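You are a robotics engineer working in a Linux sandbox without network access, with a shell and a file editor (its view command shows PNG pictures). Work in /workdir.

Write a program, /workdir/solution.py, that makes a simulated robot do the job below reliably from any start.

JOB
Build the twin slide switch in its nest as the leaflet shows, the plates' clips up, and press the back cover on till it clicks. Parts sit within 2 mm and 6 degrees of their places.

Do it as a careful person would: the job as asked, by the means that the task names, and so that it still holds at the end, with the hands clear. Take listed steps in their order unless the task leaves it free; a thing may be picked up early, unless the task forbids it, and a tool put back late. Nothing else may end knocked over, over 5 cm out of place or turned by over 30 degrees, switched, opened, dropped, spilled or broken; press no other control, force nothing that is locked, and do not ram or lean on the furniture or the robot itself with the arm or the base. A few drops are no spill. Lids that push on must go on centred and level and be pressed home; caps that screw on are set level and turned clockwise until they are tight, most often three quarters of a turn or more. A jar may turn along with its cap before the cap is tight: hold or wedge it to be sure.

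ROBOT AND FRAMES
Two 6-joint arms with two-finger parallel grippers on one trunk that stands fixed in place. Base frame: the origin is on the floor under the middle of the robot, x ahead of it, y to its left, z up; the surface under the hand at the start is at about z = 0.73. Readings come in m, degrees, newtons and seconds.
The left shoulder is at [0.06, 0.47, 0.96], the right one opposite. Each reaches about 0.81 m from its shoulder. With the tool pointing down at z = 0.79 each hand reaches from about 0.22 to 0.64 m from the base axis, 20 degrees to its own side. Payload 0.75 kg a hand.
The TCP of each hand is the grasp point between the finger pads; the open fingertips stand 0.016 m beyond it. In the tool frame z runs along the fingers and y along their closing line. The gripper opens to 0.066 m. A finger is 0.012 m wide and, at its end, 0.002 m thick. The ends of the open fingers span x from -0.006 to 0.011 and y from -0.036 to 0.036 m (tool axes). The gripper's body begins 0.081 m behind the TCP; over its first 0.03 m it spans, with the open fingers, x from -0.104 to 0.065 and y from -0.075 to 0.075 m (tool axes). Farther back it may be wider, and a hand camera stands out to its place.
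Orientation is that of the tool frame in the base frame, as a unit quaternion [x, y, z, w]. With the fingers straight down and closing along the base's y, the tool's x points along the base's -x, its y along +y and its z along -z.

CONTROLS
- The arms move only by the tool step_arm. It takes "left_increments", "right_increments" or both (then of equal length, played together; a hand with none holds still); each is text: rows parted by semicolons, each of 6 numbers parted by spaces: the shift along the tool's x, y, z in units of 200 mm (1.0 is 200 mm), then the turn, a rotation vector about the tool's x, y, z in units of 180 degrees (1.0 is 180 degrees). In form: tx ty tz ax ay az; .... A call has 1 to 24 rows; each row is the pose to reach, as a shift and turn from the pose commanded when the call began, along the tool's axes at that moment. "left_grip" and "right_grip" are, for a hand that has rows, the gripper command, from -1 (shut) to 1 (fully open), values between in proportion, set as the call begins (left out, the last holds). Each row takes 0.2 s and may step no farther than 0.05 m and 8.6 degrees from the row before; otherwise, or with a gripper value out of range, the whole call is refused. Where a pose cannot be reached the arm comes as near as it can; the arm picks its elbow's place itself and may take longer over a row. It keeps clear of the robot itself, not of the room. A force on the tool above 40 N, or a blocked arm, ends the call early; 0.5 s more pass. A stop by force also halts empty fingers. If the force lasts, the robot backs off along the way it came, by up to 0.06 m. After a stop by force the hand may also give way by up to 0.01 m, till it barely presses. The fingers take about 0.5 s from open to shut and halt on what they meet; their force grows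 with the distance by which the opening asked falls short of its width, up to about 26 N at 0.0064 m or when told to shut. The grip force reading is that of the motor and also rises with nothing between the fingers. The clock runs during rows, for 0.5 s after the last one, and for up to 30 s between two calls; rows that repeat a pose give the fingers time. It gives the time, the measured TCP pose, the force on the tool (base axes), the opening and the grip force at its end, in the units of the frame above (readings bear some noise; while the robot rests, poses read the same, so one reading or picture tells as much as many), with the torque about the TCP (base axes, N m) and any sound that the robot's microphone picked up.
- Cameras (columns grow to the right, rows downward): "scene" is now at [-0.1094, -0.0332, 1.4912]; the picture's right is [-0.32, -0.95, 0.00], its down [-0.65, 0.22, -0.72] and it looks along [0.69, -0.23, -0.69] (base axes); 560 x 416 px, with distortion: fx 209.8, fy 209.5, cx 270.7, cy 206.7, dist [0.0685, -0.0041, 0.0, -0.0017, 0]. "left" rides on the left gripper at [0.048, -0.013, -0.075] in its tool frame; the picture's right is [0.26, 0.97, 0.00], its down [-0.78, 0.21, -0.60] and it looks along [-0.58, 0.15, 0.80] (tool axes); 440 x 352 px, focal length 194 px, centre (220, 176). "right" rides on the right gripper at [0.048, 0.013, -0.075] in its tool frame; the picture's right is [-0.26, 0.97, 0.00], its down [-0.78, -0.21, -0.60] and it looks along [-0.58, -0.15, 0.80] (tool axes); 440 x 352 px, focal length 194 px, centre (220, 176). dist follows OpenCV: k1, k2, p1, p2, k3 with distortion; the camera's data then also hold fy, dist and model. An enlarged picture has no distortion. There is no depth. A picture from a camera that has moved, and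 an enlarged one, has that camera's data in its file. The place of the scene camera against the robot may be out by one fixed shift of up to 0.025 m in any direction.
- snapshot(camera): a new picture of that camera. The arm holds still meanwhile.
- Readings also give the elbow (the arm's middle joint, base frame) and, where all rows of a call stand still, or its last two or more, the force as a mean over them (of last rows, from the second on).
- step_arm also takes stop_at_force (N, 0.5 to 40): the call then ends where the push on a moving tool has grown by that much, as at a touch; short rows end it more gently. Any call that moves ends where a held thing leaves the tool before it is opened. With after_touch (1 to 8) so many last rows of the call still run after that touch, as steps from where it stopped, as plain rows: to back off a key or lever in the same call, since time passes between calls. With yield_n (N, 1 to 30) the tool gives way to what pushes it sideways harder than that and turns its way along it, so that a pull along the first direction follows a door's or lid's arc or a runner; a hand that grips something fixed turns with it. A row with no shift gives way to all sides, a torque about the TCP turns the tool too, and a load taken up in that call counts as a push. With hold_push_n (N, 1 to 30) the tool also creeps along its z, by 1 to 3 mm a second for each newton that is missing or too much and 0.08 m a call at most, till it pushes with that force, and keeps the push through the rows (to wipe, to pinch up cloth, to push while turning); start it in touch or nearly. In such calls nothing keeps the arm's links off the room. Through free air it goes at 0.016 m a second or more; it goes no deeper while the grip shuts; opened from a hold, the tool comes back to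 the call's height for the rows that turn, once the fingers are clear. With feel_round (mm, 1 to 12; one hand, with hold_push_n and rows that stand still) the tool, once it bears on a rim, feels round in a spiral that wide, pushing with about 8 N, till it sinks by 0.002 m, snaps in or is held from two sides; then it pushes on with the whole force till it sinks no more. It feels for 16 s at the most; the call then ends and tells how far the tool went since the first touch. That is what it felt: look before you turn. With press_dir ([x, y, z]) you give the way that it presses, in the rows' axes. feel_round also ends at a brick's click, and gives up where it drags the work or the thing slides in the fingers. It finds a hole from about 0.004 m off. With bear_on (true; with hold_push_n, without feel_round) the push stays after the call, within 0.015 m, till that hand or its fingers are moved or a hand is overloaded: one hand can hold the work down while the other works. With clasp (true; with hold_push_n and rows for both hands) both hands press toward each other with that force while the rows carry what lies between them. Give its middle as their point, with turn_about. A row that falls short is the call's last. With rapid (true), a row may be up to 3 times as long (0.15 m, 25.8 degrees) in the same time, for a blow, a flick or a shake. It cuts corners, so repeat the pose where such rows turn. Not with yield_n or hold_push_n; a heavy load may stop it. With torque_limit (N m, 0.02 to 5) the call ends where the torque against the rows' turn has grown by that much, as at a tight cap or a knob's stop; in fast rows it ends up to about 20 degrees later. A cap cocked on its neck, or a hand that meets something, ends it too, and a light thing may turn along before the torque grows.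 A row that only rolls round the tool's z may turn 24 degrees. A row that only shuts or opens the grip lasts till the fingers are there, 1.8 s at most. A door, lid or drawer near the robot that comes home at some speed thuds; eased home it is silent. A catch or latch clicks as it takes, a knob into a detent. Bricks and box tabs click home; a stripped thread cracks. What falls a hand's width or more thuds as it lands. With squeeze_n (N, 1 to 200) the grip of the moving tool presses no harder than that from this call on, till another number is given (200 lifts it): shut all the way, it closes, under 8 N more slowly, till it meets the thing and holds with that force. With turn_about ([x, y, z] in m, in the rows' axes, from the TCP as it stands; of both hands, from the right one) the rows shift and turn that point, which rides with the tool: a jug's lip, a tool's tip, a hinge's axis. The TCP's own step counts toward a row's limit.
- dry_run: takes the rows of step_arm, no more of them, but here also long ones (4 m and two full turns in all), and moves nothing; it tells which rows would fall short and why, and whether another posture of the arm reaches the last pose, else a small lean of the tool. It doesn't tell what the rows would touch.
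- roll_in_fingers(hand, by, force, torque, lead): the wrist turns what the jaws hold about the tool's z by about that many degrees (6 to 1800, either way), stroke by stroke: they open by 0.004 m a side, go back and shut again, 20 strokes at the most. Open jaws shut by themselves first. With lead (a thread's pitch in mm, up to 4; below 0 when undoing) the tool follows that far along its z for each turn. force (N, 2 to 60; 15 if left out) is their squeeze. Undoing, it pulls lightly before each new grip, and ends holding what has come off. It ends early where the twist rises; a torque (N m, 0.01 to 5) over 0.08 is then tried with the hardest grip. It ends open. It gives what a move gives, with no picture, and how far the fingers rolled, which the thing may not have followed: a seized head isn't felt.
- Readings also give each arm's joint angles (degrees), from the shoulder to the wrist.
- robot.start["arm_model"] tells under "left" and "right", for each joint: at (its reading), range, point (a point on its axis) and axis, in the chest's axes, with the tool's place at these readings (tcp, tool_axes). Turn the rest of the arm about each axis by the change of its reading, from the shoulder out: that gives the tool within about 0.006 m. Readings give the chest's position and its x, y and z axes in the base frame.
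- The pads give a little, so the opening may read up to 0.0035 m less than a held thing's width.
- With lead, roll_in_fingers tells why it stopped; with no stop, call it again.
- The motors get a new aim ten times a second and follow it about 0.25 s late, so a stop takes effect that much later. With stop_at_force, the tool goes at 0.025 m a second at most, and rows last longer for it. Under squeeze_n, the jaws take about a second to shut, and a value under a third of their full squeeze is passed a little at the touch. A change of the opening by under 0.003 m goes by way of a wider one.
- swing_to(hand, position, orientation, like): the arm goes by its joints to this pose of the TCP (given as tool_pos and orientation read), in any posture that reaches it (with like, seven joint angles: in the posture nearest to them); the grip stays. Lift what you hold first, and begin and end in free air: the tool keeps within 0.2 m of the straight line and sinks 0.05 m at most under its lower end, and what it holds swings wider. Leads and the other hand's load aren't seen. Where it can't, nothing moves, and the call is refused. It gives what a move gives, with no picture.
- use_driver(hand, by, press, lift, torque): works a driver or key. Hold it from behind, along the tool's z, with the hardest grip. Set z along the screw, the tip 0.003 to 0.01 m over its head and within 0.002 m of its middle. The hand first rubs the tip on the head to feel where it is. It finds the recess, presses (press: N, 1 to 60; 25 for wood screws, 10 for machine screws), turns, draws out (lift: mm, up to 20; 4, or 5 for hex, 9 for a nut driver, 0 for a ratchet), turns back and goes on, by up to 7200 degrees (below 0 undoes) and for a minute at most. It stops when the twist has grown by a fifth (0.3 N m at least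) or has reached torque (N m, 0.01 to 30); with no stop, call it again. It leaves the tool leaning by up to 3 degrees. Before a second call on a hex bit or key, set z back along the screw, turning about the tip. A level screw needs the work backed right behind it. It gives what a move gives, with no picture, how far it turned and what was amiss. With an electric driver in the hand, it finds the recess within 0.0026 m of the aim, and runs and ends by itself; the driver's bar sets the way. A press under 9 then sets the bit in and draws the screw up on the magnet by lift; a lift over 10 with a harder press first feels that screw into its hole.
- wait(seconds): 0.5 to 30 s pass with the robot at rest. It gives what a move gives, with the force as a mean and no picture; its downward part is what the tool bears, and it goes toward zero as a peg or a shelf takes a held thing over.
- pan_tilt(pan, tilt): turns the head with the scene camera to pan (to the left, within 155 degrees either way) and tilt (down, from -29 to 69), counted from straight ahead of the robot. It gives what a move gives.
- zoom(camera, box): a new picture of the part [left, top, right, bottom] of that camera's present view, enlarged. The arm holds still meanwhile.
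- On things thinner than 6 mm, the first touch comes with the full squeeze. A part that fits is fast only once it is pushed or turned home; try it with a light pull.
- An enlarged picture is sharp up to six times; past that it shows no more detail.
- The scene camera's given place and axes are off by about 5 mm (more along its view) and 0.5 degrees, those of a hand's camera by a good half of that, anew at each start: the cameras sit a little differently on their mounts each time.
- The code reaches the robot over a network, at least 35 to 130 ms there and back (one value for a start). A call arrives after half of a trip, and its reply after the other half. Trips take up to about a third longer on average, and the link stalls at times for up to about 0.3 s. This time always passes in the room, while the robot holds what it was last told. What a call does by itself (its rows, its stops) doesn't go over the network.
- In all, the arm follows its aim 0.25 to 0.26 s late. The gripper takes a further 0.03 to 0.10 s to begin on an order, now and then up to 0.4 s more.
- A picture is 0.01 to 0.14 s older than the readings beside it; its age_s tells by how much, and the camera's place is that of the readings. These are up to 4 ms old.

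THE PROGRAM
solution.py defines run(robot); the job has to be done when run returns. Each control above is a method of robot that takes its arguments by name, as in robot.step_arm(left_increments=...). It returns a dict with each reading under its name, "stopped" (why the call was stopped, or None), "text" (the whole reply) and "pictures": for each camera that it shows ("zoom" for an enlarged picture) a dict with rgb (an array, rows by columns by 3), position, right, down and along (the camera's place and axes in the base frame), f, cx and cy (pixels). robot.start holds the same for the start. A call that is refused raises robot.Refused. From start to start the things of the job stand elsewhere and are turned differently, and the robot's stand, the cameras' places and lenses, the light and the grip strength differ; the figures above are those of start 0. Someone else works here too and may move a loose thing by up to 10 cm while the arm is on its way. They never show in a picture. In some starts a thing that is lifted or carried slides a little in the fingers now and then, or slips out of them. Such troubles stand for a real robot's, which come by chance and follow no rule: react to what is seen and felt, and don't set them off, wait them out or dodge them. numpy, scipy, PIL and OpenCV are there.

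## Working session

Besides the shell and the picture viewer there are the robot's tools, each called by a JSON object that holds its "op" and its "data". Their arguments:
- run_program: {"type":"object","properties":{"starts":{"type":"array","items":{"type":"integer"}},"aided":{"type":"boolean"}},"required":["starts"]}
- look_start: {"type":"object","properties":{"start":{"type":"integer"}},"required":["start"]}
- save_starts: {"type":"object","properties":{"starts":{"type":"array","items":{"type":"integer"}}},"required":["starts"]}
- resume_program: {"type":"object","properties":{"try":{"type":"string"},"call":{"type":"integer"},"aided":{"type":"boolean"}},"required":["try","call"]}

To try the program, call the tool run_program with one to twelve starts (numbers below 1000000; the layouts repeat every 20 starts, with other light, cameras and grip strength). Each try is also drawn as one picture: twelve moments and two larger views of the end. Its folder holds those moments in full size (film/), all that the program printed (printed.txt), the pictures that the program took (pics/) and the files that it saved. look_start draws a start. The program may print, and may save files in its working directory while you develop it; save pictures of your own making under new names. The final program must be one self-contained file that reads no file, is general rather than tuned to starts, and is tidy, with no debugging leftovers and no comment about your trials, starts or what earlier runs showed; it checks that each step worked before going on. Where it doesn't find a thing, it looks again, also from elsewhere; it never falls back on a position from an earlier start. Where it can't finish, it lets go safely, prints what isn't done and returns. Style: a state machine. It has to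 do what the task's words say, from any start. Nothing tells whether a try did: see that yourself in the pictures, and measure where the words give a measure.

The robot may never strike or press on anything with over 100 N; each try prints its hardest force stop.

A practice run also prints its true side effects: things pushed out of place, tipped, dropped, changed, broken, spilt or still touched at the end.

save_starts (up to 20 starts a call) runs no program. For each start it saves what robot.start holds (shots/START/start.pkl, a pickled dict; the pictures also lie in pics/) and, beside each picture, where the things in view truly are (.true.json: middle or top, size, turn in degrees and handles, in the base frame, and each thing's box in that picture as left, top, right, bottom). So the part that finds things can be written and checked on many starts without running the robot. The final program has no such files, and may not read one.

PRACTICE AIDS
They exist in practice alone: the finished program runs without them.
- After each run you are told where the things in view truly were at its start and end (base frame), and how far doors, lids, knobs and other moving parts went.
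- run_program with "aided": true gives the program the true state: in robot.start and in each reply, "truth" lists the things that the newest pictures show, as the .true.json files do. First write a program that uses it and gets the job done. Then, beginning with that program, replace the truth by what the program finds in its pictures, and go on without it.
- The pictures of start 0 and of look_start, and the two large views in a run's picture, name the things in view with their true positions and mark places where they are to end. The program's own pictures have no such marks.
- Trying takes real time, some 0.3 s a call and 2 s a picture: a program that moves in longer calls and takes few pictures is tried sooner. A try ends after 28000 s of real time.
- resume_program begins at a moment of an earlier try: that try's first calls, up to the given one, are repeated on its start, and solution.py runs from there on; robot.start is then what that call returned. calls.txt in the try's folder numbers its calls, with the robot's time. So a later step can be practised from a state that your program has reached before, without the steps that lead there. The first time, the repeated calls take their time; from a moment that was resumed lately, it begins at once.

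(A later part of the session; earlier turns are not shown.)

```bash
cd /workdir; cat vis.py dev.py fit1.py fit2.py; cat solution.py; cat tr.py mont.py
```

```text
import cv2
MM=1e-3
class Shape:
    """A union of boxes (x0,x1,y0,y1,z0,z1,edge radius; mm) with points sampled along its edges."""
    def __init__(s, boxes, step=1.5, like=None):
        B=np.array(boxes,float); s.lo=B[:,0:6:2]*MM; s.hi=B[:,1:6:2]*MM; s.rad=B[:,6]*MM
        if like is None:
            rows=[]
            for b in range(len(B)):
                for ax in range(3):
                    length=B[b,2*ax+1]-B[b,2*ax]; n=max(1,int(length/step))
                    if length<2.5: continue
                    for su in (-1,1):
                        for sv in (-1,1):
                            for t in (np.arange(n)+.5)/n:
                                if min(t,1-t)*length>0.7: rows.append((b,ax,su,sv,t))
            s.rows=np.array(rows)
        else: s.rows=like.rows
        s.place()
        if like is None:
            e=0.06*MM
            q=np.array([s.inside(s.P+e*(i*s.U+j*s.V)) for i,j in ((1,1),(1,-1),(-1,1))])
            convex=~q.any(0); concave=~q[0]&q[1]&q[2]; side=~q[0]&False
            cA=q[0]&q[1]&~q[2]; cB=q[0]&~q[1]&q[2]
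            keep=convex|concave|cA|cB
            s.convex=convex[keep]; s.out=np.stack([np.where(cA,-1,1),np.where(cB,-1,1)],1)[keep]
            s.rows=s.rows[keep]; s.place()
        else: s.convex,s.out=like.convex,like.out
        s.N=s.U*s.out[:,:1]+s.V*s.out[:,1:]
        s.r=s.rad[s.rows[:,0].astype(int)]*s.convex
        s.centre=(s.lo.min(0)+s.hi.max(0))/2
    def place(s):
        b,ax=s.rows[:,0].astype(int),s.rows[:,1].astype(int); I=np.eye(3)
        s.E=I[ax]; s.U=I[(ax+1)%3]*s.rows[:,2:3]; s.V=I[(ax+2)%3]*s.rows[:,3:4]
        s.P=(s.lo[b]+s.hi[b])/2+(s.hi[b]-s.lo[b])/2*(s.U+s.V+s.E*(2*s.rows[:,4:5]-1))
    def inside(s,P): return ((P[:,None]>s.lo)&(P[:,None]<s.hi)).all(2).any(1)
    def blocks(s,P,eye,grow=0.):
        d=eye-P; d=np.where(np.abs(d)<1e-12,1e-12,d)[:,None]
        a=(s.lo-grow-P[:,None])/d; b=(s.hi+grow-P[:,None])/d
        t0=np.minimum(a,b).max(2); t1=np.maximum(a,b).min(2)
        return ((t1>np.maximum(t0,0))&(t0<1)).any(1)
    def contour(s,eye,idx):
        P,U,V,E,r=s.P[idx],s.U[idx],s.V[idx],s.E[idx],s.r[idx,None]
        v=eye-P; a=(v*U).sum(1); b=(v*V).sum(1)
        sil=(a*b<0)&s.convex[idx]
        n=np.where(sil[:,None],U*np.abs(b)[:,None]+V*np.abs(a)[:,None],U+V)
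        n/=np.linalg.norm(n,axis=1)[:,None]
        return P+r*(n-U-V),sil
    def visible(s,eye):
        return np.flatnonzero(~s.blocks(s.P+s.N*0.05*MM,eye))
class Pic:
    def __init__(s,p):
        s.rgb=np.asarray(p['rgb']); s.f=p['f']; s.c=np.array([p['cx'],p['cy']])-0.5; s.h,s.w=s.rgb.shape[:2]
        s.T=SE(Rot.from_matrix(np.stack([p['right'],p['down'],p['along']],1)).as_matrix(),p['position'])
        s.im=cv2.GaussianBlur(s.rgb.astype(np.float32),(0,0),0.8)
    def px(s,C): return s.c+s.f*C[...,:2]/C[...,2:]
    def at(s,im,uv):
        return cv2.remap(im,uv[...,0].astype(np.float32),uv[...,1].astype(np.float32),cv2.INTER_LINEAR,borderMode=cv2.BORDER_REPLICATE)
def project(pic,shape,T,idx=None):
    eye=inv(T)[:3,3]
    if idx is None: idx=shape.visible(eye)
    P,sil=shape.contour(eye,idx); C=tf(T,P); uv=pic.px(C)
    t=pic.px(C+shape.E[idx]@T[:3,:3].T*1e-4)-uv; t/=np.linalg.norm(t,axis=1)[:,None]+1e-12
    return idx,P,uv,np.stack([-t[:,1],t[:,0]],1),sil
def seek(pic,uv,n,reach):
    k=np.arange(-reach-1,reach+2,0.5); t=np.stack([n[:,1],-n[:,0]],1)
    prof=sum(pic.at(pic.im,uv[:,None]+t[:,None]*o+n[:,None]*k[None,:,None]) for o in (-2,0,2))/3
    g=np.linalg.norm(prof[:,2:]-prof[:,:-2],axis=2)/np.sqrt(prof[:,1:-1].mean(2)/100+0.1); k=k[1:-1]
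    peak=(g[:,1:-1]>=g[:,2:])&(g[:,1:-1]>g[:,:-2])
    j=(np.sqrt(g[:,1:-1])*peak*np.exp(-(k[1:-1]/reach)**2)).argmax(1)+1; i=np.arange(len(uv))
    a,b,c=g[i,j-1],g[i,j],g[i,j+1]
    return k[j]+0.25*(a-c)/np.minimum(a-2*b+c,-1e-6), b*peak[i,j-1]
exec(open('/workdir/k2.py').read()); exec(open('/workdir/vis.py').read())
import json, glob
from PIL import Image
np.set_printoptions(precision=2, suppress=True, linewidth=200)
def load(f):
    p=json.load(open(f[:-4]+'.json')); p['rgb']=np.array(Image.open(f).convert('RGB')); return Pic(p)
def draw(pic,items,scale=1.5,gain=1):
    im=cv2.resize((255*(pic.rgb/255.)**(1/gain)).astype(np.uint8),None,fx=scale,fy=scale,interpolation=cv2.INTER_CUBIC)
    for sh,T in items:
        _,_,uv,_,sil=project(pic,sh,T)
        for p,s in zip(uv,sil):
            if np.abs(p).max()<3000: cv2.circle(im,tuple((((p+.5)*scale-.5)*16).astype(int)),14,(255,0,255) if s else (0,255,255),-1,cv2.LINE_AA,4)
    return im
def sheet(ims,out='/tmp/m.png',cols=3):
    h=max(i.shape[0] for i in ims); w=max(i.shape[1] for i in ims)
    M=np.zeros((h*((len(ims)+cols-1)//cols),w*cols,3),np.uint8)
    for k,i in enumerate(ims): M[k//cols*h:k//cols*h+i.shape[0],k%cols*w:k%cols*w+i.shape[1]]=i
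    Image.fromarray(M).save(out)
def coarse(pic,sh,T,R=150,sig=3):
    g=cv2.GaussianBlur(pic.im,(0,0),1.2); gx=cv2.Sobel(g,cv2.CV_32F,1,0)/8; gy=cv2.Sobel(g,cv2.CV_32F,0,1)/8
    mag=np.sqrt((gx**2+gy**2).sum(2)); maps=[]
    for o in range(12):
        a=o*np.pi/12; r=np.linalg.norm(gx*np.cos(a)+gy*np.sin(a),axis=2)
        r=(r/(mag+1e-3))**8*np.minimum(mag/6,1)
        maps.append(np.pad(cv2.GaussianBlur(cv2.dilate(r.astype(np.float32),np.ones((2*sig+1,2*sig+1))),(0,0),sig*.6),400))
    maps=np.array(maps)
    for rr in (R,30,10):
        best=None
        for dz in (0.94,0.97,1,1.03,1.06):
          for rot in (-4,-2,0,2,4):
            c=tf(T,sh.centre); T2=SE(p=c*dz)@SE(Rv(c/np.linalg.norm(c)*rot*D))@SE(p=-c)@T
            _,_,uv,n,sil=project(pic,sh,T2); o=np.round(np.arctan2(n[:,1],n[:,0])/np.pi*12).astype(int)%12
            uv=np.clip(np.round(uv).astype(int)+400,rr,[pic.w+799-rr,pic.h+799-rr]); S=0
            for (u,v),oo in list(zip(uv,o))[::3]: S=S+maps[oo,v-rr:v+rr+1:2,u-rr:u+rr+1:2]
            j=np.unravel_index(S.argmax(),S.shape); d=np.array([j[1],j[0]])*2-rr
            if best is None or S.max()/len(uv)>best[0]: best=(S.max()/len(uv),T2,d)
        _,T2,d=best; c=tf(T2,sh.centre); c2=c+np.r_[d*c[2]/pic.f,0]; ax=np.cross(c,c2)/np.linalg.norm(c)/np.linalg.norm(c2)
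        T=SE(p=c2)@SE(Rv(ax*0.5))@SE(p=-c)@T2
    return T
def bundle(pics,Ts,make,par,free,sched,step=1.5,prior=1.0):
    par=dict(par); p0=dict(par)
    for reach,fp in sched:
        sh=Shape(make(par),step); names=free if fp else []; npar=len(names)
        H=np.zeros((6*len(pics)+npar,)*2); g=np.zeros(len(H)); rs=[]
        shs=[Shape(make({**par,k:par[k]+0.01}),like=sh) for k in names]
        for i,(pic,T) in enumerate(zip(pics,Ts)):
            idx,P,uv,n,sil=project(pic,sh,T)
            ok=(uv>3).all(1)&(uv<[pic.w-4,pic.h-4]).all(1); idx,P,uv,n,sil=[a[ok] for a in (idx,P,uv,n,sil)]
            d,st=seek(pic,uv,n,reach)
            w=np.minimum(st/15,1)/(1+(d/(0.3*reach))**2)**2*np.where(sil|(sh.r[idx]==0),1,0.1)
            C=tf(T,P); a=np.c_[n*pic.f/C[:,2:],-(n*(uv-pic.c)).sum(1)/C[:,2]]@T[:3,:3]
            J=np.zeros((len(d),len(H))); J[:,6*i:6*i+6]=np.c_[a,np.cross(P-sh.centre,a)]
            for k,s2 in enumerate(shs): J[:,6*len(pics)+k]=((project(pic,s2,T,idx)[2]-uv)*n).sum(1)/0.01
            H+=J.T@(J*w[:,None]); g+=J.T@(w*d); rs.append(np.sqrt((w*d*d).sum()/w.sum()))
        H+=np.diag(np.r_[np.tile([1e3]*3+[10]*3,len(pics)),[prior]*npar])
        x=np.linalg.solve(H,g)
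        for i in range(len(pics)): Ts[i]=Ts[i]@SE(p=sh.centre+x[6*i:6*i+3])@SE(Rv(x[6*i+3:6*i+6]))@SE(p=-sh.centre)
        for k,nm in enumerate(names): par[nm]+=x[6*len(pics)+k]
    sd=np.sqrt(np.diag(np.linalg.inv(H))[6*len(pics):])*0.7
    print('rms',np.array(rs)); print(' '.join('%s=%.2f(%.2f)'%(k,par[k],s) for k,s in zip(names,sd)))
    return par,Ts
def ring(ox,oy,ix,iy,z0,z1,r=0):
    return [(-ox,-ix,-oy,oy,z0,z1,r),(ix,ox,-oy,oy,z0,z1,r),(-ix,ix,-oy,-iy,z0,z1,r),(-ix,ix,iy,oy,z0,z1,r)]
def zooms(run): return sorted(glob.glob(f'/workdir/runs/{run}/pics/*zoom.png'))
exec(open('/workdir/dev.py').read())
import sys
def nest(p): return [(-p['a'],p['a'],-p['b'],p['b'],-p['h'],-p['ds'],0)]+ring(p['a'],p['b'],p['sa'],p['sb'],-p['ds'],-p['dp'])+ring(p['a'],p['b'],p['pa'],p['pb'],-p['dp'],0)
def frame(p):
    a,b,t=p['a'],p['b'],p['t']; r=p['r']
    B=[(-a,-p['sa'],-b,b,0,t,0),(p['sa'],a,-b,b,0,t,0),(-p['sa'],p['sa'],-p['s0'],p['s0'],0,t,0),(-p['sa'],p['sa'],p['s1'],b,0,t,0),(-p['sa'],p['sa'],-b,-p['s1'],0,t,0)]
    for sx in (-1,1):
        B.append((*sorted((sx*p['wi'],sx*p['wo'])),-p['oo'],p['oo'],t,p['h'],r))
        for sy in (-1,1):
            B.append((*sorted((sx*p['g'],sx*p['wi'])),*sorted((sy*p['oi'],sy*p['oo'])),t,p['h'],r))
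            B.append((*sorted((sx*p['g2'],sx*p['wi'])),*sorted((sy*p['ii'],sy*p['io'])),t,p['h2'],r))
    return B
def slider(p): return [(-p['k'],p['k'],-p['kb'],p['kb'],0,p['z0'],p['r']),(-p['a'],p['a'],-p['b'],p['b'],p['z0'],p['z1'],p['r']),(-p['a'],-p['l'],-p['b'],p['b'],p['z1'],p['z2'],p['r2']),(p['l'],p['a'],-p['b'],p['b'],p['z1'],p['z2'],p['r2'])]
def term(p): return [(-p['a'],p['a'],-p['b'],p['b'],0,p['h'],p['r'])]+[(k*p['d']-p['w'],k*p['d']+p['w'],-p['t'],p['t'],p['h'],p['h2'],0.2) for k in (-1,0,1)]
def cover(p):
    a,b,h=p['a'],p['b'],p['h']; t=h-p['t']
    return [(-a,-p['sa'],-b,b,t,h,p['r']),(p['sa'],a,-b,b,t,h,p['r']),(-p['sa'],p['sa'],-p['s0'],p['s0'],t,h,p['r']),(-p['sa'],p['sa'],p['s1'],b,t,h,p['r']),(-p['sa'],p['sa'],-b,-p['s1'],t,h,p['r'])]+ring(a,b,a-2,b-2,0,t,p['r'])
def plate(p): return [(-p['a'],p['a'],-p['b'],p['b'],0,p['h'],p['r'])]
def rack(p): return [(-p['a'],p['a'],-p['b'],p['b'],0,p['h'],0.3)]+[(-p['ra'],p['ra'],k*p['d']-p['rb'],k*p['d']+p['rb'],p['h'],p['h2'],0.3) for k in (-1,1)]
def holder(p):
    a,b,h,w,d=p['a'],p['b'],p['h'],p['w'],p['d']
    return [(-a,-w,-b,b,0,h,0),(w,a,-b,b,0,h,0),(-w,w,-b,-d-w,0,h,0),(-w,w,-d+w,d-w,0,h,0),(-w,w,d+w,b,0,h,0)]
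J={'nest':(nest,dict(a=49.5,b=41.8,h=18,ds=15,dp=2.8,sa=15,sb=25.8,pa=29.8,pb=32),range(0,6),[.49,.22,.748],-90),
'frame':(frame,dict(a=29.5,b=31.5,t=2.5,r=.5,sa=9,s0=12,s1=22,wi=24.5,wo=26.5,oo=28.5,oi=26.5,g=12,g2=12,ii=6,io=8,h=21,h2=21),range(6,11),[.605,.277,.73],93),
'slider':(slider,dict(k=4.8,kb=4.8,z0=14.4,z1=21.6,z2=24.6,a=21,b=8.4,l=19,r=.8,r2=.6),range(11,16),[.466,.36,.73],162),
'cover':(cover,dict(a=29.5,b=31.5,h=25,t=2,sa=17,s0=14,s1=19,r=0.),range(16,20),[.386,.135,.73],35),
'term':(term,dict(a=23.5,b=8.5,h=8,h2=18,d=12,w=2.5,t=.5,r=.1),range(20,24),[.576,.13,.73],-85),
'plate':(plate,dict(a=18.5,b=8.5,h=4.5,r=.5),range(24,29),[.519,.095,.744],-90),
'rack':(rack,dict(a=29,b=48,h=6,h2=14,ra=16,rb=4.5,d=24),range(29,33),[.495,.095,.73],-90),
'holder':(holder,dict(a=28,b=50,h=16,w=5,d=23),range(33,36),[.49,.45,.73],-90)}
if __name__=='__main__':
    name=sys.argv[1]; make,par,ids,P,yaw=J[name]
    pics=[load(zooms(r)[i]) for r in ('011_start11','011_start31') for i in ids]
    sh=Shape(make(par)); Ts=[coarse(p,sh,inv(p.T)@SE(rz(yaw*D),P)) for p in pics]
    if name=='slider':
        z=zooms('005_start0'); z=[load(f) for f in z[6:10]]; pics=pics[:4]+z+pics[5:]; Ts=Ts[:4]+[coarse(p,sh,inv(p.T)@W@SE(p=-sh.centre)) for p,W in zip(z,[SE(rz(-120*D)@rx(-90*D),[.574,.241,.738])]*2+[SE(rz(35*D),[.54,.102,.742])]*2)]+Ts[5:]
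    fixed=sys.argv[2].split(',')
    par,Ts=bundle(pics,Ts,make,par,[k for k in par if k not in fixed],[(14,0)]*3+[(10,0)]*3+[(10,1)]*5+[(6,1)]*5+[(3,1)]*6+[(2,1)]*4)
    sh=Shape(make(par)); pickle.dump((par,Ts,[p.T for p in pics]),open(f'/tmp/{name}.pkl','wb'))
    for p,T in zip(pics,Ts): W=p.T@T; print((W[:3,3]-P)*1000, logR(W[:3,:3]@rz(-yaw*D))/D)
    sheet([draw(p,[(sh,T)],1.1,1.6 if name=='frame' else 1) for p,T in list(zip(pics,Ts))[::2][:6]])
exec(open('/workdir/dev.py').read())
class Fing(Shape):
    def __init__(s,p,gap):
        P=[];E=[];U=[];V=[];s.pl=[]
        for sy in (-1,1):
            faces=[((1,0,p['sp']/100),p['xp']+16*p['sp']/100),((0,sy,p['sy']/100),gap/2+p['t']+16*p['sy']/100),((-1,0,p['sm']/100),p['xm']+16*p['sm']/100),((0,-sy,p['si']/100),-gap/2+p['g']+16*p['si']/100),((0,0,1),16),((0,0,-1),40)]
            n=np.array([f[0] for f in faces],float); d=np.array([f[1] for f in faces])*MM
            k=np.linalg.norm(n,axis=1); n/=k[:,None]; d/=k; s.pl.append((n,d))
            for i in range(4):
                for a,b,c,e,m in ((i,(i+1)%4,4,5,28),(i,4,(i+1)%4,(i-1)%4,8 if i%2 else 2)):
                    A=np.linalg.solve(n[[a,b,c]],d[[a,b,c]]); B=np.linalg.solve(n[[a,b,e]],d[[a,b,e]])
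                    for t in (np.arange(m)+.7)/(m+.4): P.append(A+(B-A)*t); E.append((B-A)/np.linalg.norm(B-A)); U.append(n[a]); V.append(n[b])
        s.P,s.E,s.U,s.V=map(np.array,(P,E,U,V)); s.N=s.U+s.V; s.r=np.zeros(len(P)); s.convex=s.r==0; s.centre=np.zeros(3)
    def blocks(s,P,eye,grow=0.):
        hit=np.zeros(len(P),bool)
        for n,d in s.pl:
            den=(eye-P)@n.T; t=(d+grow-P@n.T)/np.where(np.abs(den)<1e-12,1e-12,den)
            t0=np.where(den<0,t,0).max(1); t1=np.where(den>=0,t,1).min(1); hit|=t1>np.maximum(t0,0)
        return hit
def bund(views,Ts,par,free,sched):
    Tn=list(Ts)
    for reach,fp in sched:
        names=free if fp else []; n6=6*len(Ts); H=np.zeros((n6+len(names),)*2); g=np.zeros(len(H)); rs=[]
        for pic,gap,i in views:
            T=Ts[i]; sh=Fing(par,gap); idx,P,uv,n,sil=project(pic,sh,T)
            ok=(uv>3).all(1)&(uv<[pic.w-4,pic.h-4]).all(1); idx,P,uv,n,sil=[a[ok] for a in (idx,P,uv,n,sil)]
            d,st=seek(pic,uv,n,reach); w=np.minimum(st/15,1)/(1+(d/(0.3*reach))**2)**2*np.where(sil,1,0.2)
            C=tf(T,P); a=np.c_[n*pic.f/C[:,2:],-(n*(uv-pic.c)).sum(1)/C[:,2]]@T[:3,:3]
            J=np.zeros((len(d),len(H))); J[:,6*i:6*i+6]=np.c_[a,np.cross(P,a)]
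            for k,nm in enumerate(names): J[:,n6+k]=((project(pic,Fing({**par,nm:par[nm]+.01},gap),T,idx)[2]-uv)*n).sum(1)/0.01
            H+=J.T@(J*w[:,None]); g+=J.T@(w*d); rs.append(np.sqrt((w*d*d).sum()/w.sum()))
        for i in range(5,len(Ts)):
            E=inv(Ts[i])@Tn[i]; pw=np.array([3/0.003**2]*3+[3/(0.3*D)**2]*3); sl=slice(6*i,6*i+6)
            H[sl,sl]+=np.diag(pw); g[sl]+=pw*np.r_[E[:3,3],logR(E[:3,:3])]
        H+=np.diag(np.r_[np.tile([1e4]*3+[1e3]*3,len(Ts)),[1.]*len(names)]); x=np.linalg.solve(H,g)
        for i in range(len(Ts)): Ts[i]=Ts[i]@SE(Rv(x[6*i+3:6*i+6]),x[6*i:6*i+3])
        for k,nm in enumerate(names): par[nm]+=x[n6+k]
    print(np.array(rs)); sd=np.sqrt(np.diag(np.linalg.inv(H))[n6:])*0.7; print(' '.join('%s=%.2f(%.2f)'%(k,par[k],s) for k,s in zip(names,sd)))
if __name__=='__main__':
    par=dict(xp=8.,xm=2.,sp=25.,sm=22.,t=1.3,sy=21.,si=0.,g=0.)
    L=pickle.load(open('runs/012_start9/log.pkl','rb')); z=zooms('012_start9'); views=[];Ts=[]
    for k,r in enumerate([r for n,kw,r in L if n=='wait']):
        for j in (0,1):
            pic=load(z[3*k+j]); views.append((pic,r['left_finger_gap']*1000,k))
        Ts.append(coarse(pic,Fing(par,19.8),inv(pic.T)@tool(r,'left')))
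    T0=[]
    for s in range(20):
        st=pickle.load(open(f'shots/{s}/start.pkl','rb'))
        for h in ('left','right'):
            pic=Pic(st['pictures'][h]); views.append((pic,66.,len(Ts))); Ts.append(inv(pic.T)@tool(st,h)); T0.append(Ts[-1])
    for run in ('011_start11','011_start31'):
        L=pickle.load(open(f'runs/{run}/log.pkl','rb')); r=[r for n,kw,r in L if n=='wait'][-4:]
        for f,rr in zip(zooms(run)[-4:-1],r): pic=load(f); views.append((pic,rr['left_finger_gap']*1000,len(Ts)))
        Ts.append(inv(pic.T)@tool(rr,'left'))
    for i in range(5,len(Ts)):
        pic,gap,_=[v for v in views if v[2]==i][0]; best=(0,)
        sh=Fing(par,gap); g=cv2.GaussianBlur(pic.im.mean(2),(0,0),1.5*pic.f/194); gx=cv2.Sobel(g,cv2.CV_32F,1,0); gy=cv2.Sobel(g,cv2.CV_32F,0,1); idx=sh.visible(inv(Ts[i])[:3,3])
        for d in np.mgrid[-4:5,-4:5,-4:5:2].reshape(3,-1).T:
            T=Ts[i]@SE(p=d*MM); _,_,uv,n,sil=project(pic,sh,T,idx)
            sc=np.sqrt(np.abs(pic.at(gx,uv[None])[0]*n[:,0]+pic.at(gy,uv[None])[0]*n[:,1]))[sil].sum()
            if sc>best[0]: best=(sc,T)
        Ts[i]=best[1]
    bund([v for v in views if v[2]<5 and v[0].f<600],Ts,par,[],[(14,0)]*3+[(6,0)]*3)
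    bund(views,Ts,par,['xm','sp','sm','t','sy','si','g'],[(8,0)]*3+[(8,1)]*6+[(5,1)]*5+[(3,1)]*6+[(2,1)]*4)
    E=np.array([np.r_[(inv(a)@b)[:3,3]*1000,logR((inv(a)@b)[:3,:3])/D] for a,b in zip(T0,Ts[5:45])])
    print('left',np.median(E[::2],0),E[::2].std(0)); print('right',np.median(E[1::2],0),E[1::2].std(0))
    for k in (0,1):
        C=np.array([np.r_[inv(b)[:3,3]*1000,logR(inv(b)[:3,:3])/D] for b in Ts[5+k:45:2]]); print(np.median(C,0),C.std(0))
        C=np.array([np.r_[inv(b)[:3,3]*1000,logR(inv(b)[:3,:3])/D] for b in T0[k::2]]); print(np.median(C,0),C.std(0))
    sheet([draw(views[i][0],[(Fing(par,views[i][1]),Ts[views[i][2]])],1.1,1.6) for i in (1,3,9,10,50,52)])
import numpy as np, pickle
from scipy.spatial.transform import Rotation as Rot
DOWN = np.diag([-1., 1., -1.])
def Rv(v): return Rot.from_rotvec(v).as_matrix()
def logR(R): return Rot.from_matrix(R).as_rotvec()
def rx(a): c,s=np.cos(a),np.sin(a); return np.array([[1,0,0],[0,c,-s],[0,s,c]])
def ry(a): c,s=np.cos(a),np.sin(a); return np.array([[c,0,s],[0,1,0],[-s,0,c]])
def rz(a): c,s=np.cos(a),np.sin(a); return np.array([[c,-s,0],[s,c,0],[0,0,1]])
D=np.pi/180
def SE(R=np.eye(3), p=(0,0,0)):
    T=np.eye(4); T[:3,:3]=R; T[:3,3]=p; return T
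def inv(T): return SE(T[:3,:3].T, -T[:3,:3].T@T[:3,3])
def tf(T,P): return np.asarray(P,float)@T[:3,:3].T+T[:3,3]
class Kin:
    def __init__(s, start, h):
        m = start['arm_model'][h]; pt = np.array(m['point'])
        s.S = pt[1] + start['chest position']
        s.L = [np.linalg.norm(pt[3]-pt[1]), np.linalg.norm(pt[5]-pt[3]), np.linalg.norm(np.array(m['tcp'])-pt[5])]
        u = pt[3]-pt[1]; s.bend = np.arctan2(np.hypot(u[0],u[1]),u[2]) - m['at'][1]*D
        s.sign = np.array([1,1,1,1,1,1.]) if h=='right' else np.array([-1,1,1,-1,1,-1.])
    def fk(s,q):
        a,b = q[1]+s.bend, q[1]+q[2]
        R = rz(q[0])@ry(b)@rz(q[3])@ry(q[4])@rz(q[5])
        w = rz(q[0])@[s.L[0]*np.sin(a)+s.L[1]*np.sin(b),0,s.L[0]*np.cos(a)+s.L[1]*np.cos(b)]
        return SE(R, s.S+w+s.L[2]*R[:,2])
    def ik(s,T):
        w = T[:3,3]-s.L[2]*T[:3,2]-s.S
        d = np.linalg.norm(w); c=(d*d-s.L[0]**2-s.L[1]**2)/(2*s.L[0]*s.L[1])
        if abs(c)>=1: return None
        e = np.arccos(c); q0=np.arctan2(w[1],w[0])
        a = np.arctan2(np.hypot(w[0],w[1]),w[2]) - np.arctan2(s.L[1]*np.sin(e), s.L[0]+s.L[1]*c)
        M = (rz(q0)@ry(a+e)).T@T[:3,:3]
        return np.array([q0,a-s.bend,e+s.bend,np.arctan2(M[1,2],M[0,2]),np.arccos(np.clip(M[2,2],-1,1)),np.arctan2(M[2,1],-M[2,0])])
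    def read(s,r,h): return np.array(r[h+'_joint angles'])[[0,1,3,4,5,6]]*D*s.sign
def tool(r,h): return SE(Rot.from_quat(r[h+'_orientation']).as_matrix(), r[h+'_tool_pos'])
def rows_to(T0,Ts):
    out=[]
    for T in Ts:
        E=inv(T0)@T
        out.append(' '.join('%.7f'%v for v in np.r_[E[:3,3]/0.2, logR(E[:3,:3])/np.pi]))
    return '; '.join(out)
class Logged:
    def __init__(s, robot):
        s._r = robot; s.log = [('start', {}, {k:v for k,v in robot.start.items() if k!='pictures'})]; s.start = robot.start; s.Refused = robot.Refused
    def __getattr__(s, name):
        def f(**kw):
            r = getattr(s._r, name)(**kw)
            s.log.append((name, kw, {k:v for k,v in r.items() if k!='pictures'}))
            return r
        return f
    def save(s): pickle.dump(s.log, open('log.pkl','wb'))
class Arm:
    def __init__(s,robot,h):
        s.robot=robot; s.h=h; s.K=Kin(robot.start,h); s.r=robot.start
        T=tool(s.r,h); T[2,3]+=0.01
        s.r=robot.swing_to(hand=h,position=list(T[:3,3]),orientation=list(Rot.from_matrix(T[:3,:3]).as_quat()))
        s.q=s.K.ik(T)
        p=robot.start['pictures'][h]
        s.cam=inv(tool(robot.start,h))@SE(np.stack([p['right'],p['down'],p['along']],1),p['position']); s.f=p['f']
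    def play(s,qs,**kw):
        for i in range(0,len(qs),24):
            s.r=s.robot.step_arm(**{s.h+'_increments':rows_to(s.K.fk(s.q),[s.K.fk(q) for q in qs[i:i+24]])},**kw)
            s.q=qs[i:i+24][-1]
    def line(s,a,b):
        n=1
        while True:
            Ts=[s.K.fk(a+(b-a)*k/n) for k in range(n+1)]
            if all(np.linalg.norm(A[:3,3]-B[:3,3])<0.045 and np.linalg.norm(logR(A[:3,:3].T@B[:3,:3]))<8*D for A,B in zip(Ts,Ts[1:])): break
            n+=1
        return [a+(b-a)*k/n for k in range(1,n+1)]
    def go(s,q,lift=0.,**kw):
        up=np.array([0,-lift,0,0,0,0])*D
        s.play(s.line(s.q,s.q+up)+s.line(s.q+up,q+up)+s.line(q+up,q) if lift else s.line(s.q,q),**kw)
    def zoom(s,P,half):
        c=tf(inv(tool(s.r,s.h)@s.cam),P); u=220+s.f*c[0]/c[2]; v=176+s.f*c[1]/c[2]
        w=max(half*s.f/c[2],37); h=w*0.8
        u=np.clip(u,w,440-w); v=np.clip(v,h,352-h)
        return s.robot.zoom(camera=s.h,box=[int(u-w),int(v-h),int(u+w),int(v+h)])
def run(robot):
    robot = Logged(robot)
    try: go(robot)
    finally: robot.save()
def go(robot):
    L=Arm(robot,'left'); R=Arm(robot,'right')
    R.go(R.K.ik(SE(DOWN,[0.25,-0.3,1.0])))
    P=np.array([0.33,0.0,0.92])
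    robot.pan_tilt(pan=8,tilt=48)
    for k,roll in enumerate((0,90,180,-90,45)):
        Rl=rx(-50*D)@rz(roll*D)@DOWN
        q=L.K.ik(SE(Rl,P)); L.go(q,left_grip=-0.4)
        Rr=rx(30*D)@rz(90*D)@DOWN
        if k==0: R.go(R.K.ik(SE(Rr,P+[0,0.02,0.02]-Rr@[0.02,0,0.13])))
        R.r=robot.wait(seconds=0.5)
        R.zoom(P-Rl[:,2]*0.05,0.13); R.zoom(P-Rl[:,2]*0.005,0.04)
        robot.zoom(camera='scene',box=[190,140,330,244])
import json,glob
def truth(s):
    T={}
    for c in ('scene','left','right'):
        for t in json.load(open(f'shots/{s}/pics/000_{c}.true.json'))['things']:
            T[(t['name'],tuple(t['centre']))]=t
    return list(T.values())
if __name__=='__main__':
  for s in range(20):
    o=[]
    for t in sorted(truth(s),key=lambda t:t['name']):
        n={'slide switch frame':'F','green slider':'G','red slider':'R','staked switch plate':'P','terminal block':'T','back cover':'C','leaflet':'L'}.get(t['name'])
        if n: o.append('%s(%d,%d,%d y%d t%d)'%(n,*[round(v*1000) for v in t['centre'][:2]],round(t['centre'][2]*1000)-730,t['yaw'],t['tilt']))
    print(s,' '.join(o))
import sys, glob
from PIL import Image, ImageDraw
def mont(files, out, cols, scale=1.0, rot=False):
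    ims=[Image.open(f).convert('RGB') for f in files]
    if rot: ims=[i.rotate(180) for i in ims]
    ims=[i.resize((int(i.width*scale),int(i.height*scale)),Image.LANCZOS) if scale!=1 else i for i in ims]
    w=max(i.width for i in ims); h=max(i.height for i in ims)
    rows=(len(ims)+cols-1)//cols
    M=Image.new('RGB',(w*cols,h*rows))
    for k,(i,f) in enumerate(zip(ims,files)):
        M.paste(i,((k%cols)*w,(k//cols)*h)); ImageDraw.Draw(M).text(((k%cols)*w+2,(k//cols)*h+2),f.split('/')[-1][:-4],fill=(255,255,0))
    M.save(out)
if __name__=='__main__':
    mont(sys.argv[5:], sys.argv[1], int(sys.argv[2]), float(sys.argv[3]), sys.argv[4]=='1')
```

```bash
cd /workdir; python3 tr.py; ls runs runs/005_start0/pics | head -80; python3 mont.py /tmp/m.png 3 1.0 0 $(ls runs/005_start0/pics/*zoom.png | head -4) $(ls runs/004_start0/pics/*zoom.png | head -5)
```

```text
0 C(300,-75,12 y-18 t0) G(574,241,8 y-120 t90) L(730,-33,133 y-95 t0) R(540,102,12 y35 t0) F(368,173,10 y2 t0) P(484,-96,12 y-77 t34) P(519,-105,16 y-90 t0) T(473,142,9 y-177 t0) T(592,-293,9 y67 t0)
1 C(527,-148,12 y-122 t0) G(552,124,12 y116 t0) L(711,147,133 y-96 t0) R(563,62,12 y144 t40) F(346,130,10 y150 t0) P(471,-5,16 y-90 t0) P(509,-10,13 y-91 t40) T(407,-139,9 y132 t0) T(401,51,9 y-10 t0)
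2 C(546,-371,12 y16 t0) G(596,107,12 y-168 t0) R(436,152,12 y-10 t0) F(310,-69,10 y56 t0) P(483,-118,12 y-101 t35) P(518,-118,16 y-92 t0) T(414,83,9 y94 t0) T(594,-100,9 y-172 t0)
3 C(304,-165,12 y137 t0) G(505,80,12 y-33 t0) R(588,145,12 y111 t0) F(590,296,10 y-119 t0) P(470,-148,16 y-83 t0) P(519,-162,16 y-88 t0) T(504,-312,9 y-156 t0) T(402,-91,9 y-66 t0)
4 C(484,-356,12 y-154 t0) G(415,11,12 y-104 t0) L(747,-124,133 y-89 t0) R(554,-111,12 y22 t40) F(384,-95,10 y30 t0) P(471,-205,16 y-90 t0) P(519,-205,16 y-90 t0) T(618,-194,9 y-88 t0) T(379,-210,9 y-109 t0)
5 C(542,-221,12 y134 t0) G(459,322,12 y149 t0) L(773,25,133 y-90 t0) R(557,-15,12 y-12 t40) F(257,137,10 y-173 t0) P(472,-111,16 y-86 t0) P(519,-105,16 y-90 t0) T(351,13,9 y-102 t0) T(326,-114,9 y-81 t0)
6 C(502,-206,12 y-103 t0) G(486,77,15 y-30 t0) R(554,188,12 y102 t0) F(379,-151,10 y7 t0) P(481,-49,13 y-83 t44) P(518,-46,16 y-92 t0) T(365,-244,9 y-30 t0) T(363,69,9 y139 t0)
7 C(294,56,12 y-139 t0) G(550,421,12 y-25 t0) R(395,88,12 y46 t0) F(484,238,10 y-74 t0) P(519,-5,16 y-90 t0) T(584,-123,9 y17 t0) T(481,-233,9 y180 t0)
8 C(502,-136,12 y128 t0) G(611,421,12 y148 t0) R(476,267,12 y-11 t0) F(323,-17,10 y106 t0) P(471,-5,16 y-90 t0) P(515,-4,16 y-79 t0) T(395,110,9 y-141 t0) T(570,165,9 y132 t0)
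9 C(379,-95,12 y-151 t0) G(605,135,12 y59 t0) R(416,286,12 y38 t40) F(376,111,10 y-35 t0) P(487,-56,8 y-87 t0) P(519,-55,16 y-90 t0) T(582,-100,9 y24 t0) T(355,-4,9 y138 t0)
10 C(560,-280,12 y-71 t0) G(395,251,12 y-99 t0) R(465,116,12 y-77 t0) F(356,70,10 y65 t0) P(471,-105,16 y-90 t0) P(519,-105,16 y-90 t0) T(619,-131,9 y12 t0) T(341,-98,9 y-150 t0)
11 C(386,135,12 y35 t0) G(466,360,12 y162 t0) R(423,305,12 y-78 t0) F(605,277,10 y93 t0) P(483,83,13 y-99 t36) P(519,95,16 y-90 t0) T(542,-146,9 y-124 t0) T(576,130,9 y-85 t0)
12 C(294,-350,12 y-66 t0) G(477,228,12 y-149 t0) R(464,-145,12 y58 t40) F(378,22,10 y101 t0) P(471,-205,16 y-90 t0) P(503,-201,8 y-89 t0) T(474,-349,9 y18 t0) T(405,-293,9 y35 t0)
13 C(589,-169,12 y-39 t0) G(522,133,7 y176 t77) R(621,142,12 y97 t0) F(505,199,10 y163 t0) P(485,-59,8 y-92 t0) P(519,-55,16 y-90 t0) T(304,43,9 y-94 t0) T(385,86,9 y41 t0)
14 C(351,-231,12 y-23 t0) G(548,382,12 y85 t0) R(354,179,12 y119 t0) F(571,126,10 y164 t0) P(471,-105,16 y-90 t0) P(519,-105,16 y-90 t0) T(585,-230,9 y151 t0) T(402,54,9 y-35 t0)
15 C(317,-33,12 y109 t0) G(554,331,12 y149 t0) R(545,150,12 y-141 t0) F(283,128,10 y15 t0) P(484,-117,8 y-94 t0) P(519,-105,16 y-90 t0) T(326,-151,9 y-123 t0) T(509,-219,9 y167 t0)
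16 C(302,-410,12 y-122 t0) G(567,-134,12 y-137 t0) L(732,-139,133 y-95 t0) R(361,-155,12 y5 t0) F(448,277,10 y127 t0) P(471,-205,16 y-90 t0) P(506,-195,8 y-93 t0) T(574,26,9 y110 t0) T(573,-319,9 y86 t0)
17 C(408,-283,12 y-157 t0) G(583,335,12 y167 t0) R(408,57,12 y-94 t0) F(394,320,10 y-167 t0) P(487,-119,8 y-92 t0) P(519,-105,16 y-90 t0) T(601,103,9 y147 t0) T(517,-209,9 y144 t0)
18 C(562,-219,12 y-170 t0) G(511,151,8 y-176 t90) L(693,180,133 y-93 t0) R(417,84,12 y-136 t0) F(333,112,10 y-149 t0) P(472,-55,16 y-85 t0) P(519,-55,16 y-90 t0) T(411,-1,9 y-121 t0) T(416,-131,9 y-93 t0)
19 C(512,-376,12 y87 t0) G(376,172,12 y109 t0) R(501,59,12 y-158 t0) F(413,18,10 y-120 t0) P(487,-211,8 y-92 t0) P(520,-220,16 y-91 t0) T(401,-219,9 y86 t0) T(582,-129,9 y-63 t0)
runs:
002_start1
003_start0
004_start0
005_start0
006_start0
006_start1
006_start2
006_start3
006_start4
006_start5
006_start6
006_start7
006_start8
006_start9
007_start0
008_start0
009_start0
010_start0
011_start11
011_start31
012_start9

runs/005_start0/pics:
000_left.json
000_left.png
000_right.json
000_right.png
000_scene.json
000_scene.png
006_left.json
006_left.png
007_zoom.json
007_zoom.png
008_zoom.json
008_zoom.png
009_zoom.json
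009_zoom.png
010_zoom.json
010_zoom.png
014_left.json
014_left.png
015_zoom.json
015_zoom.png
018_left.json
018_left.png
019_zoom.json
019_zoom.png
023_left.json
023_left.png
024_zoom.json
024_zoom.png
027_left.json
027_left.png
028_zoom.json
028_zoom.png
032_left.json
032_left.png
033_zoom.json
033_zoom.png
036_left.json
036_left.png
037_zoom.json
037_zoom.png
041_left.json
041_left.png
042_zoom.json
042_zoom.png
045_left.json
045_left.png
046_zoom.json
046_zoom.png
050_left.json
050_left.png
051_zoom.json
051_zoom.png
054_left.json
054_left.png
055_zoom.json
055_zoom.png
```

View /tmp/m.png

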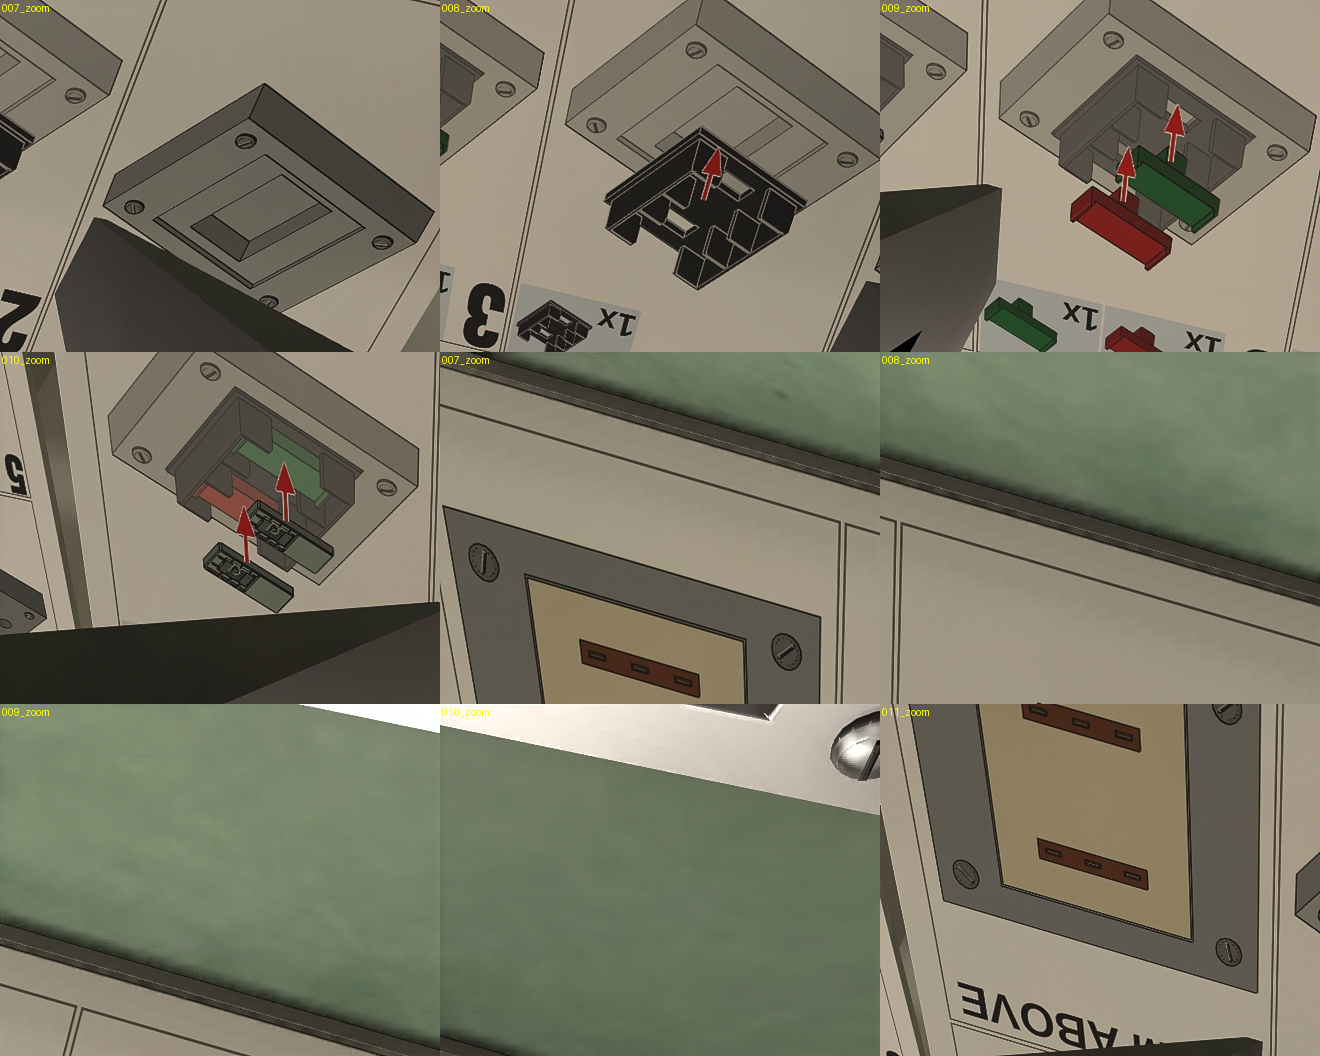

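```bash
cd /workdir; export OMP_NUM_THREADS=1 OPENBLAS_NUM_THREADS=1; for r in runs/006_start*; do echo $r $(stat -c %y $r/pics/000_scene.png | cut -c12-19) $(stat -c %y $(ls $r/pics/*.png | tail -1) | cut -c12-19) $(stat -c %y $r/printed.txt | cut -c12-19) $(ls $r/pics/*.png | wc -l); done; ls runs/007_start0/pics/*zoom.png | wc -l;  ls runs/008_start0/pics/*zoom.png | wc -l; head -30 runs/008_start0/calls.txt | cut -c1-200; ls runs/008_start0; python3 mont.py /tmp/m.png 3 1.0 0 $(ls runs/008_start0/pics/*zoom.png | head -3) $(ls runs/007_start0/pics/*zoom.png | head -3)
```

```text
runs/006_start0 00:00:00 00:00:00 18:15:51 9
runs/006_start1 00:00:00 00:00:00 18:15:52 9
runs/006_start2 00:00:00 00:00:00 18:15:35 9
runs/006_start3 00:00:00 00:00:00 18:15:16 9
runs/006_start4 00:00:00 00:00:00 18:15:34 9
runs/006_start5 00:00:00 00:00:00 18:15:36 9
runs/006_start6 00:00:00 00:00:00 18:15:17 9
runs/006_start7 00:00:00 00:00:00 18:15:18 9
runs/006_start8 00:00:00 00:00:00 18:15:35 9
runs/006_start9 00:00:00 00:00:00 18:15:18 9
26
36
1 2.2 s step_arm
2 4.0 s swing_to
3 4.0 s snapshot
4 4.8 s step_arm
5 5.6 s step_arm
6 5.7 s zoom
7 6.5 s step_arm
8 7.3 s step_arm
9 7.4 s zoom
10 8.4 s step_arm
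11 9.2 s step_arm
12 9.3 s zoom
13 10.1 s step_arm
14 10.9 s step_arm
15 11.0 s zoom
16 11.8 s step_arm
17 12.6 s step_arm
18 12.7 s zoom
19 13.4 s step_arm
20 14.2 s step_arm
21 14.3 s zoom
22 15.1 s step_arm
23 15.9 s step_arm
24 16.0 s zoom
25 16.8 s step_arm
26 17.6 s step_arm
27 17.7 s zoom
28 18.5 s step_arm
29 19.3 s step_arm
30 19.4 s zoom
calls.txt
film
film.png
log.pkl
pics
printed.txt
solution.py
```

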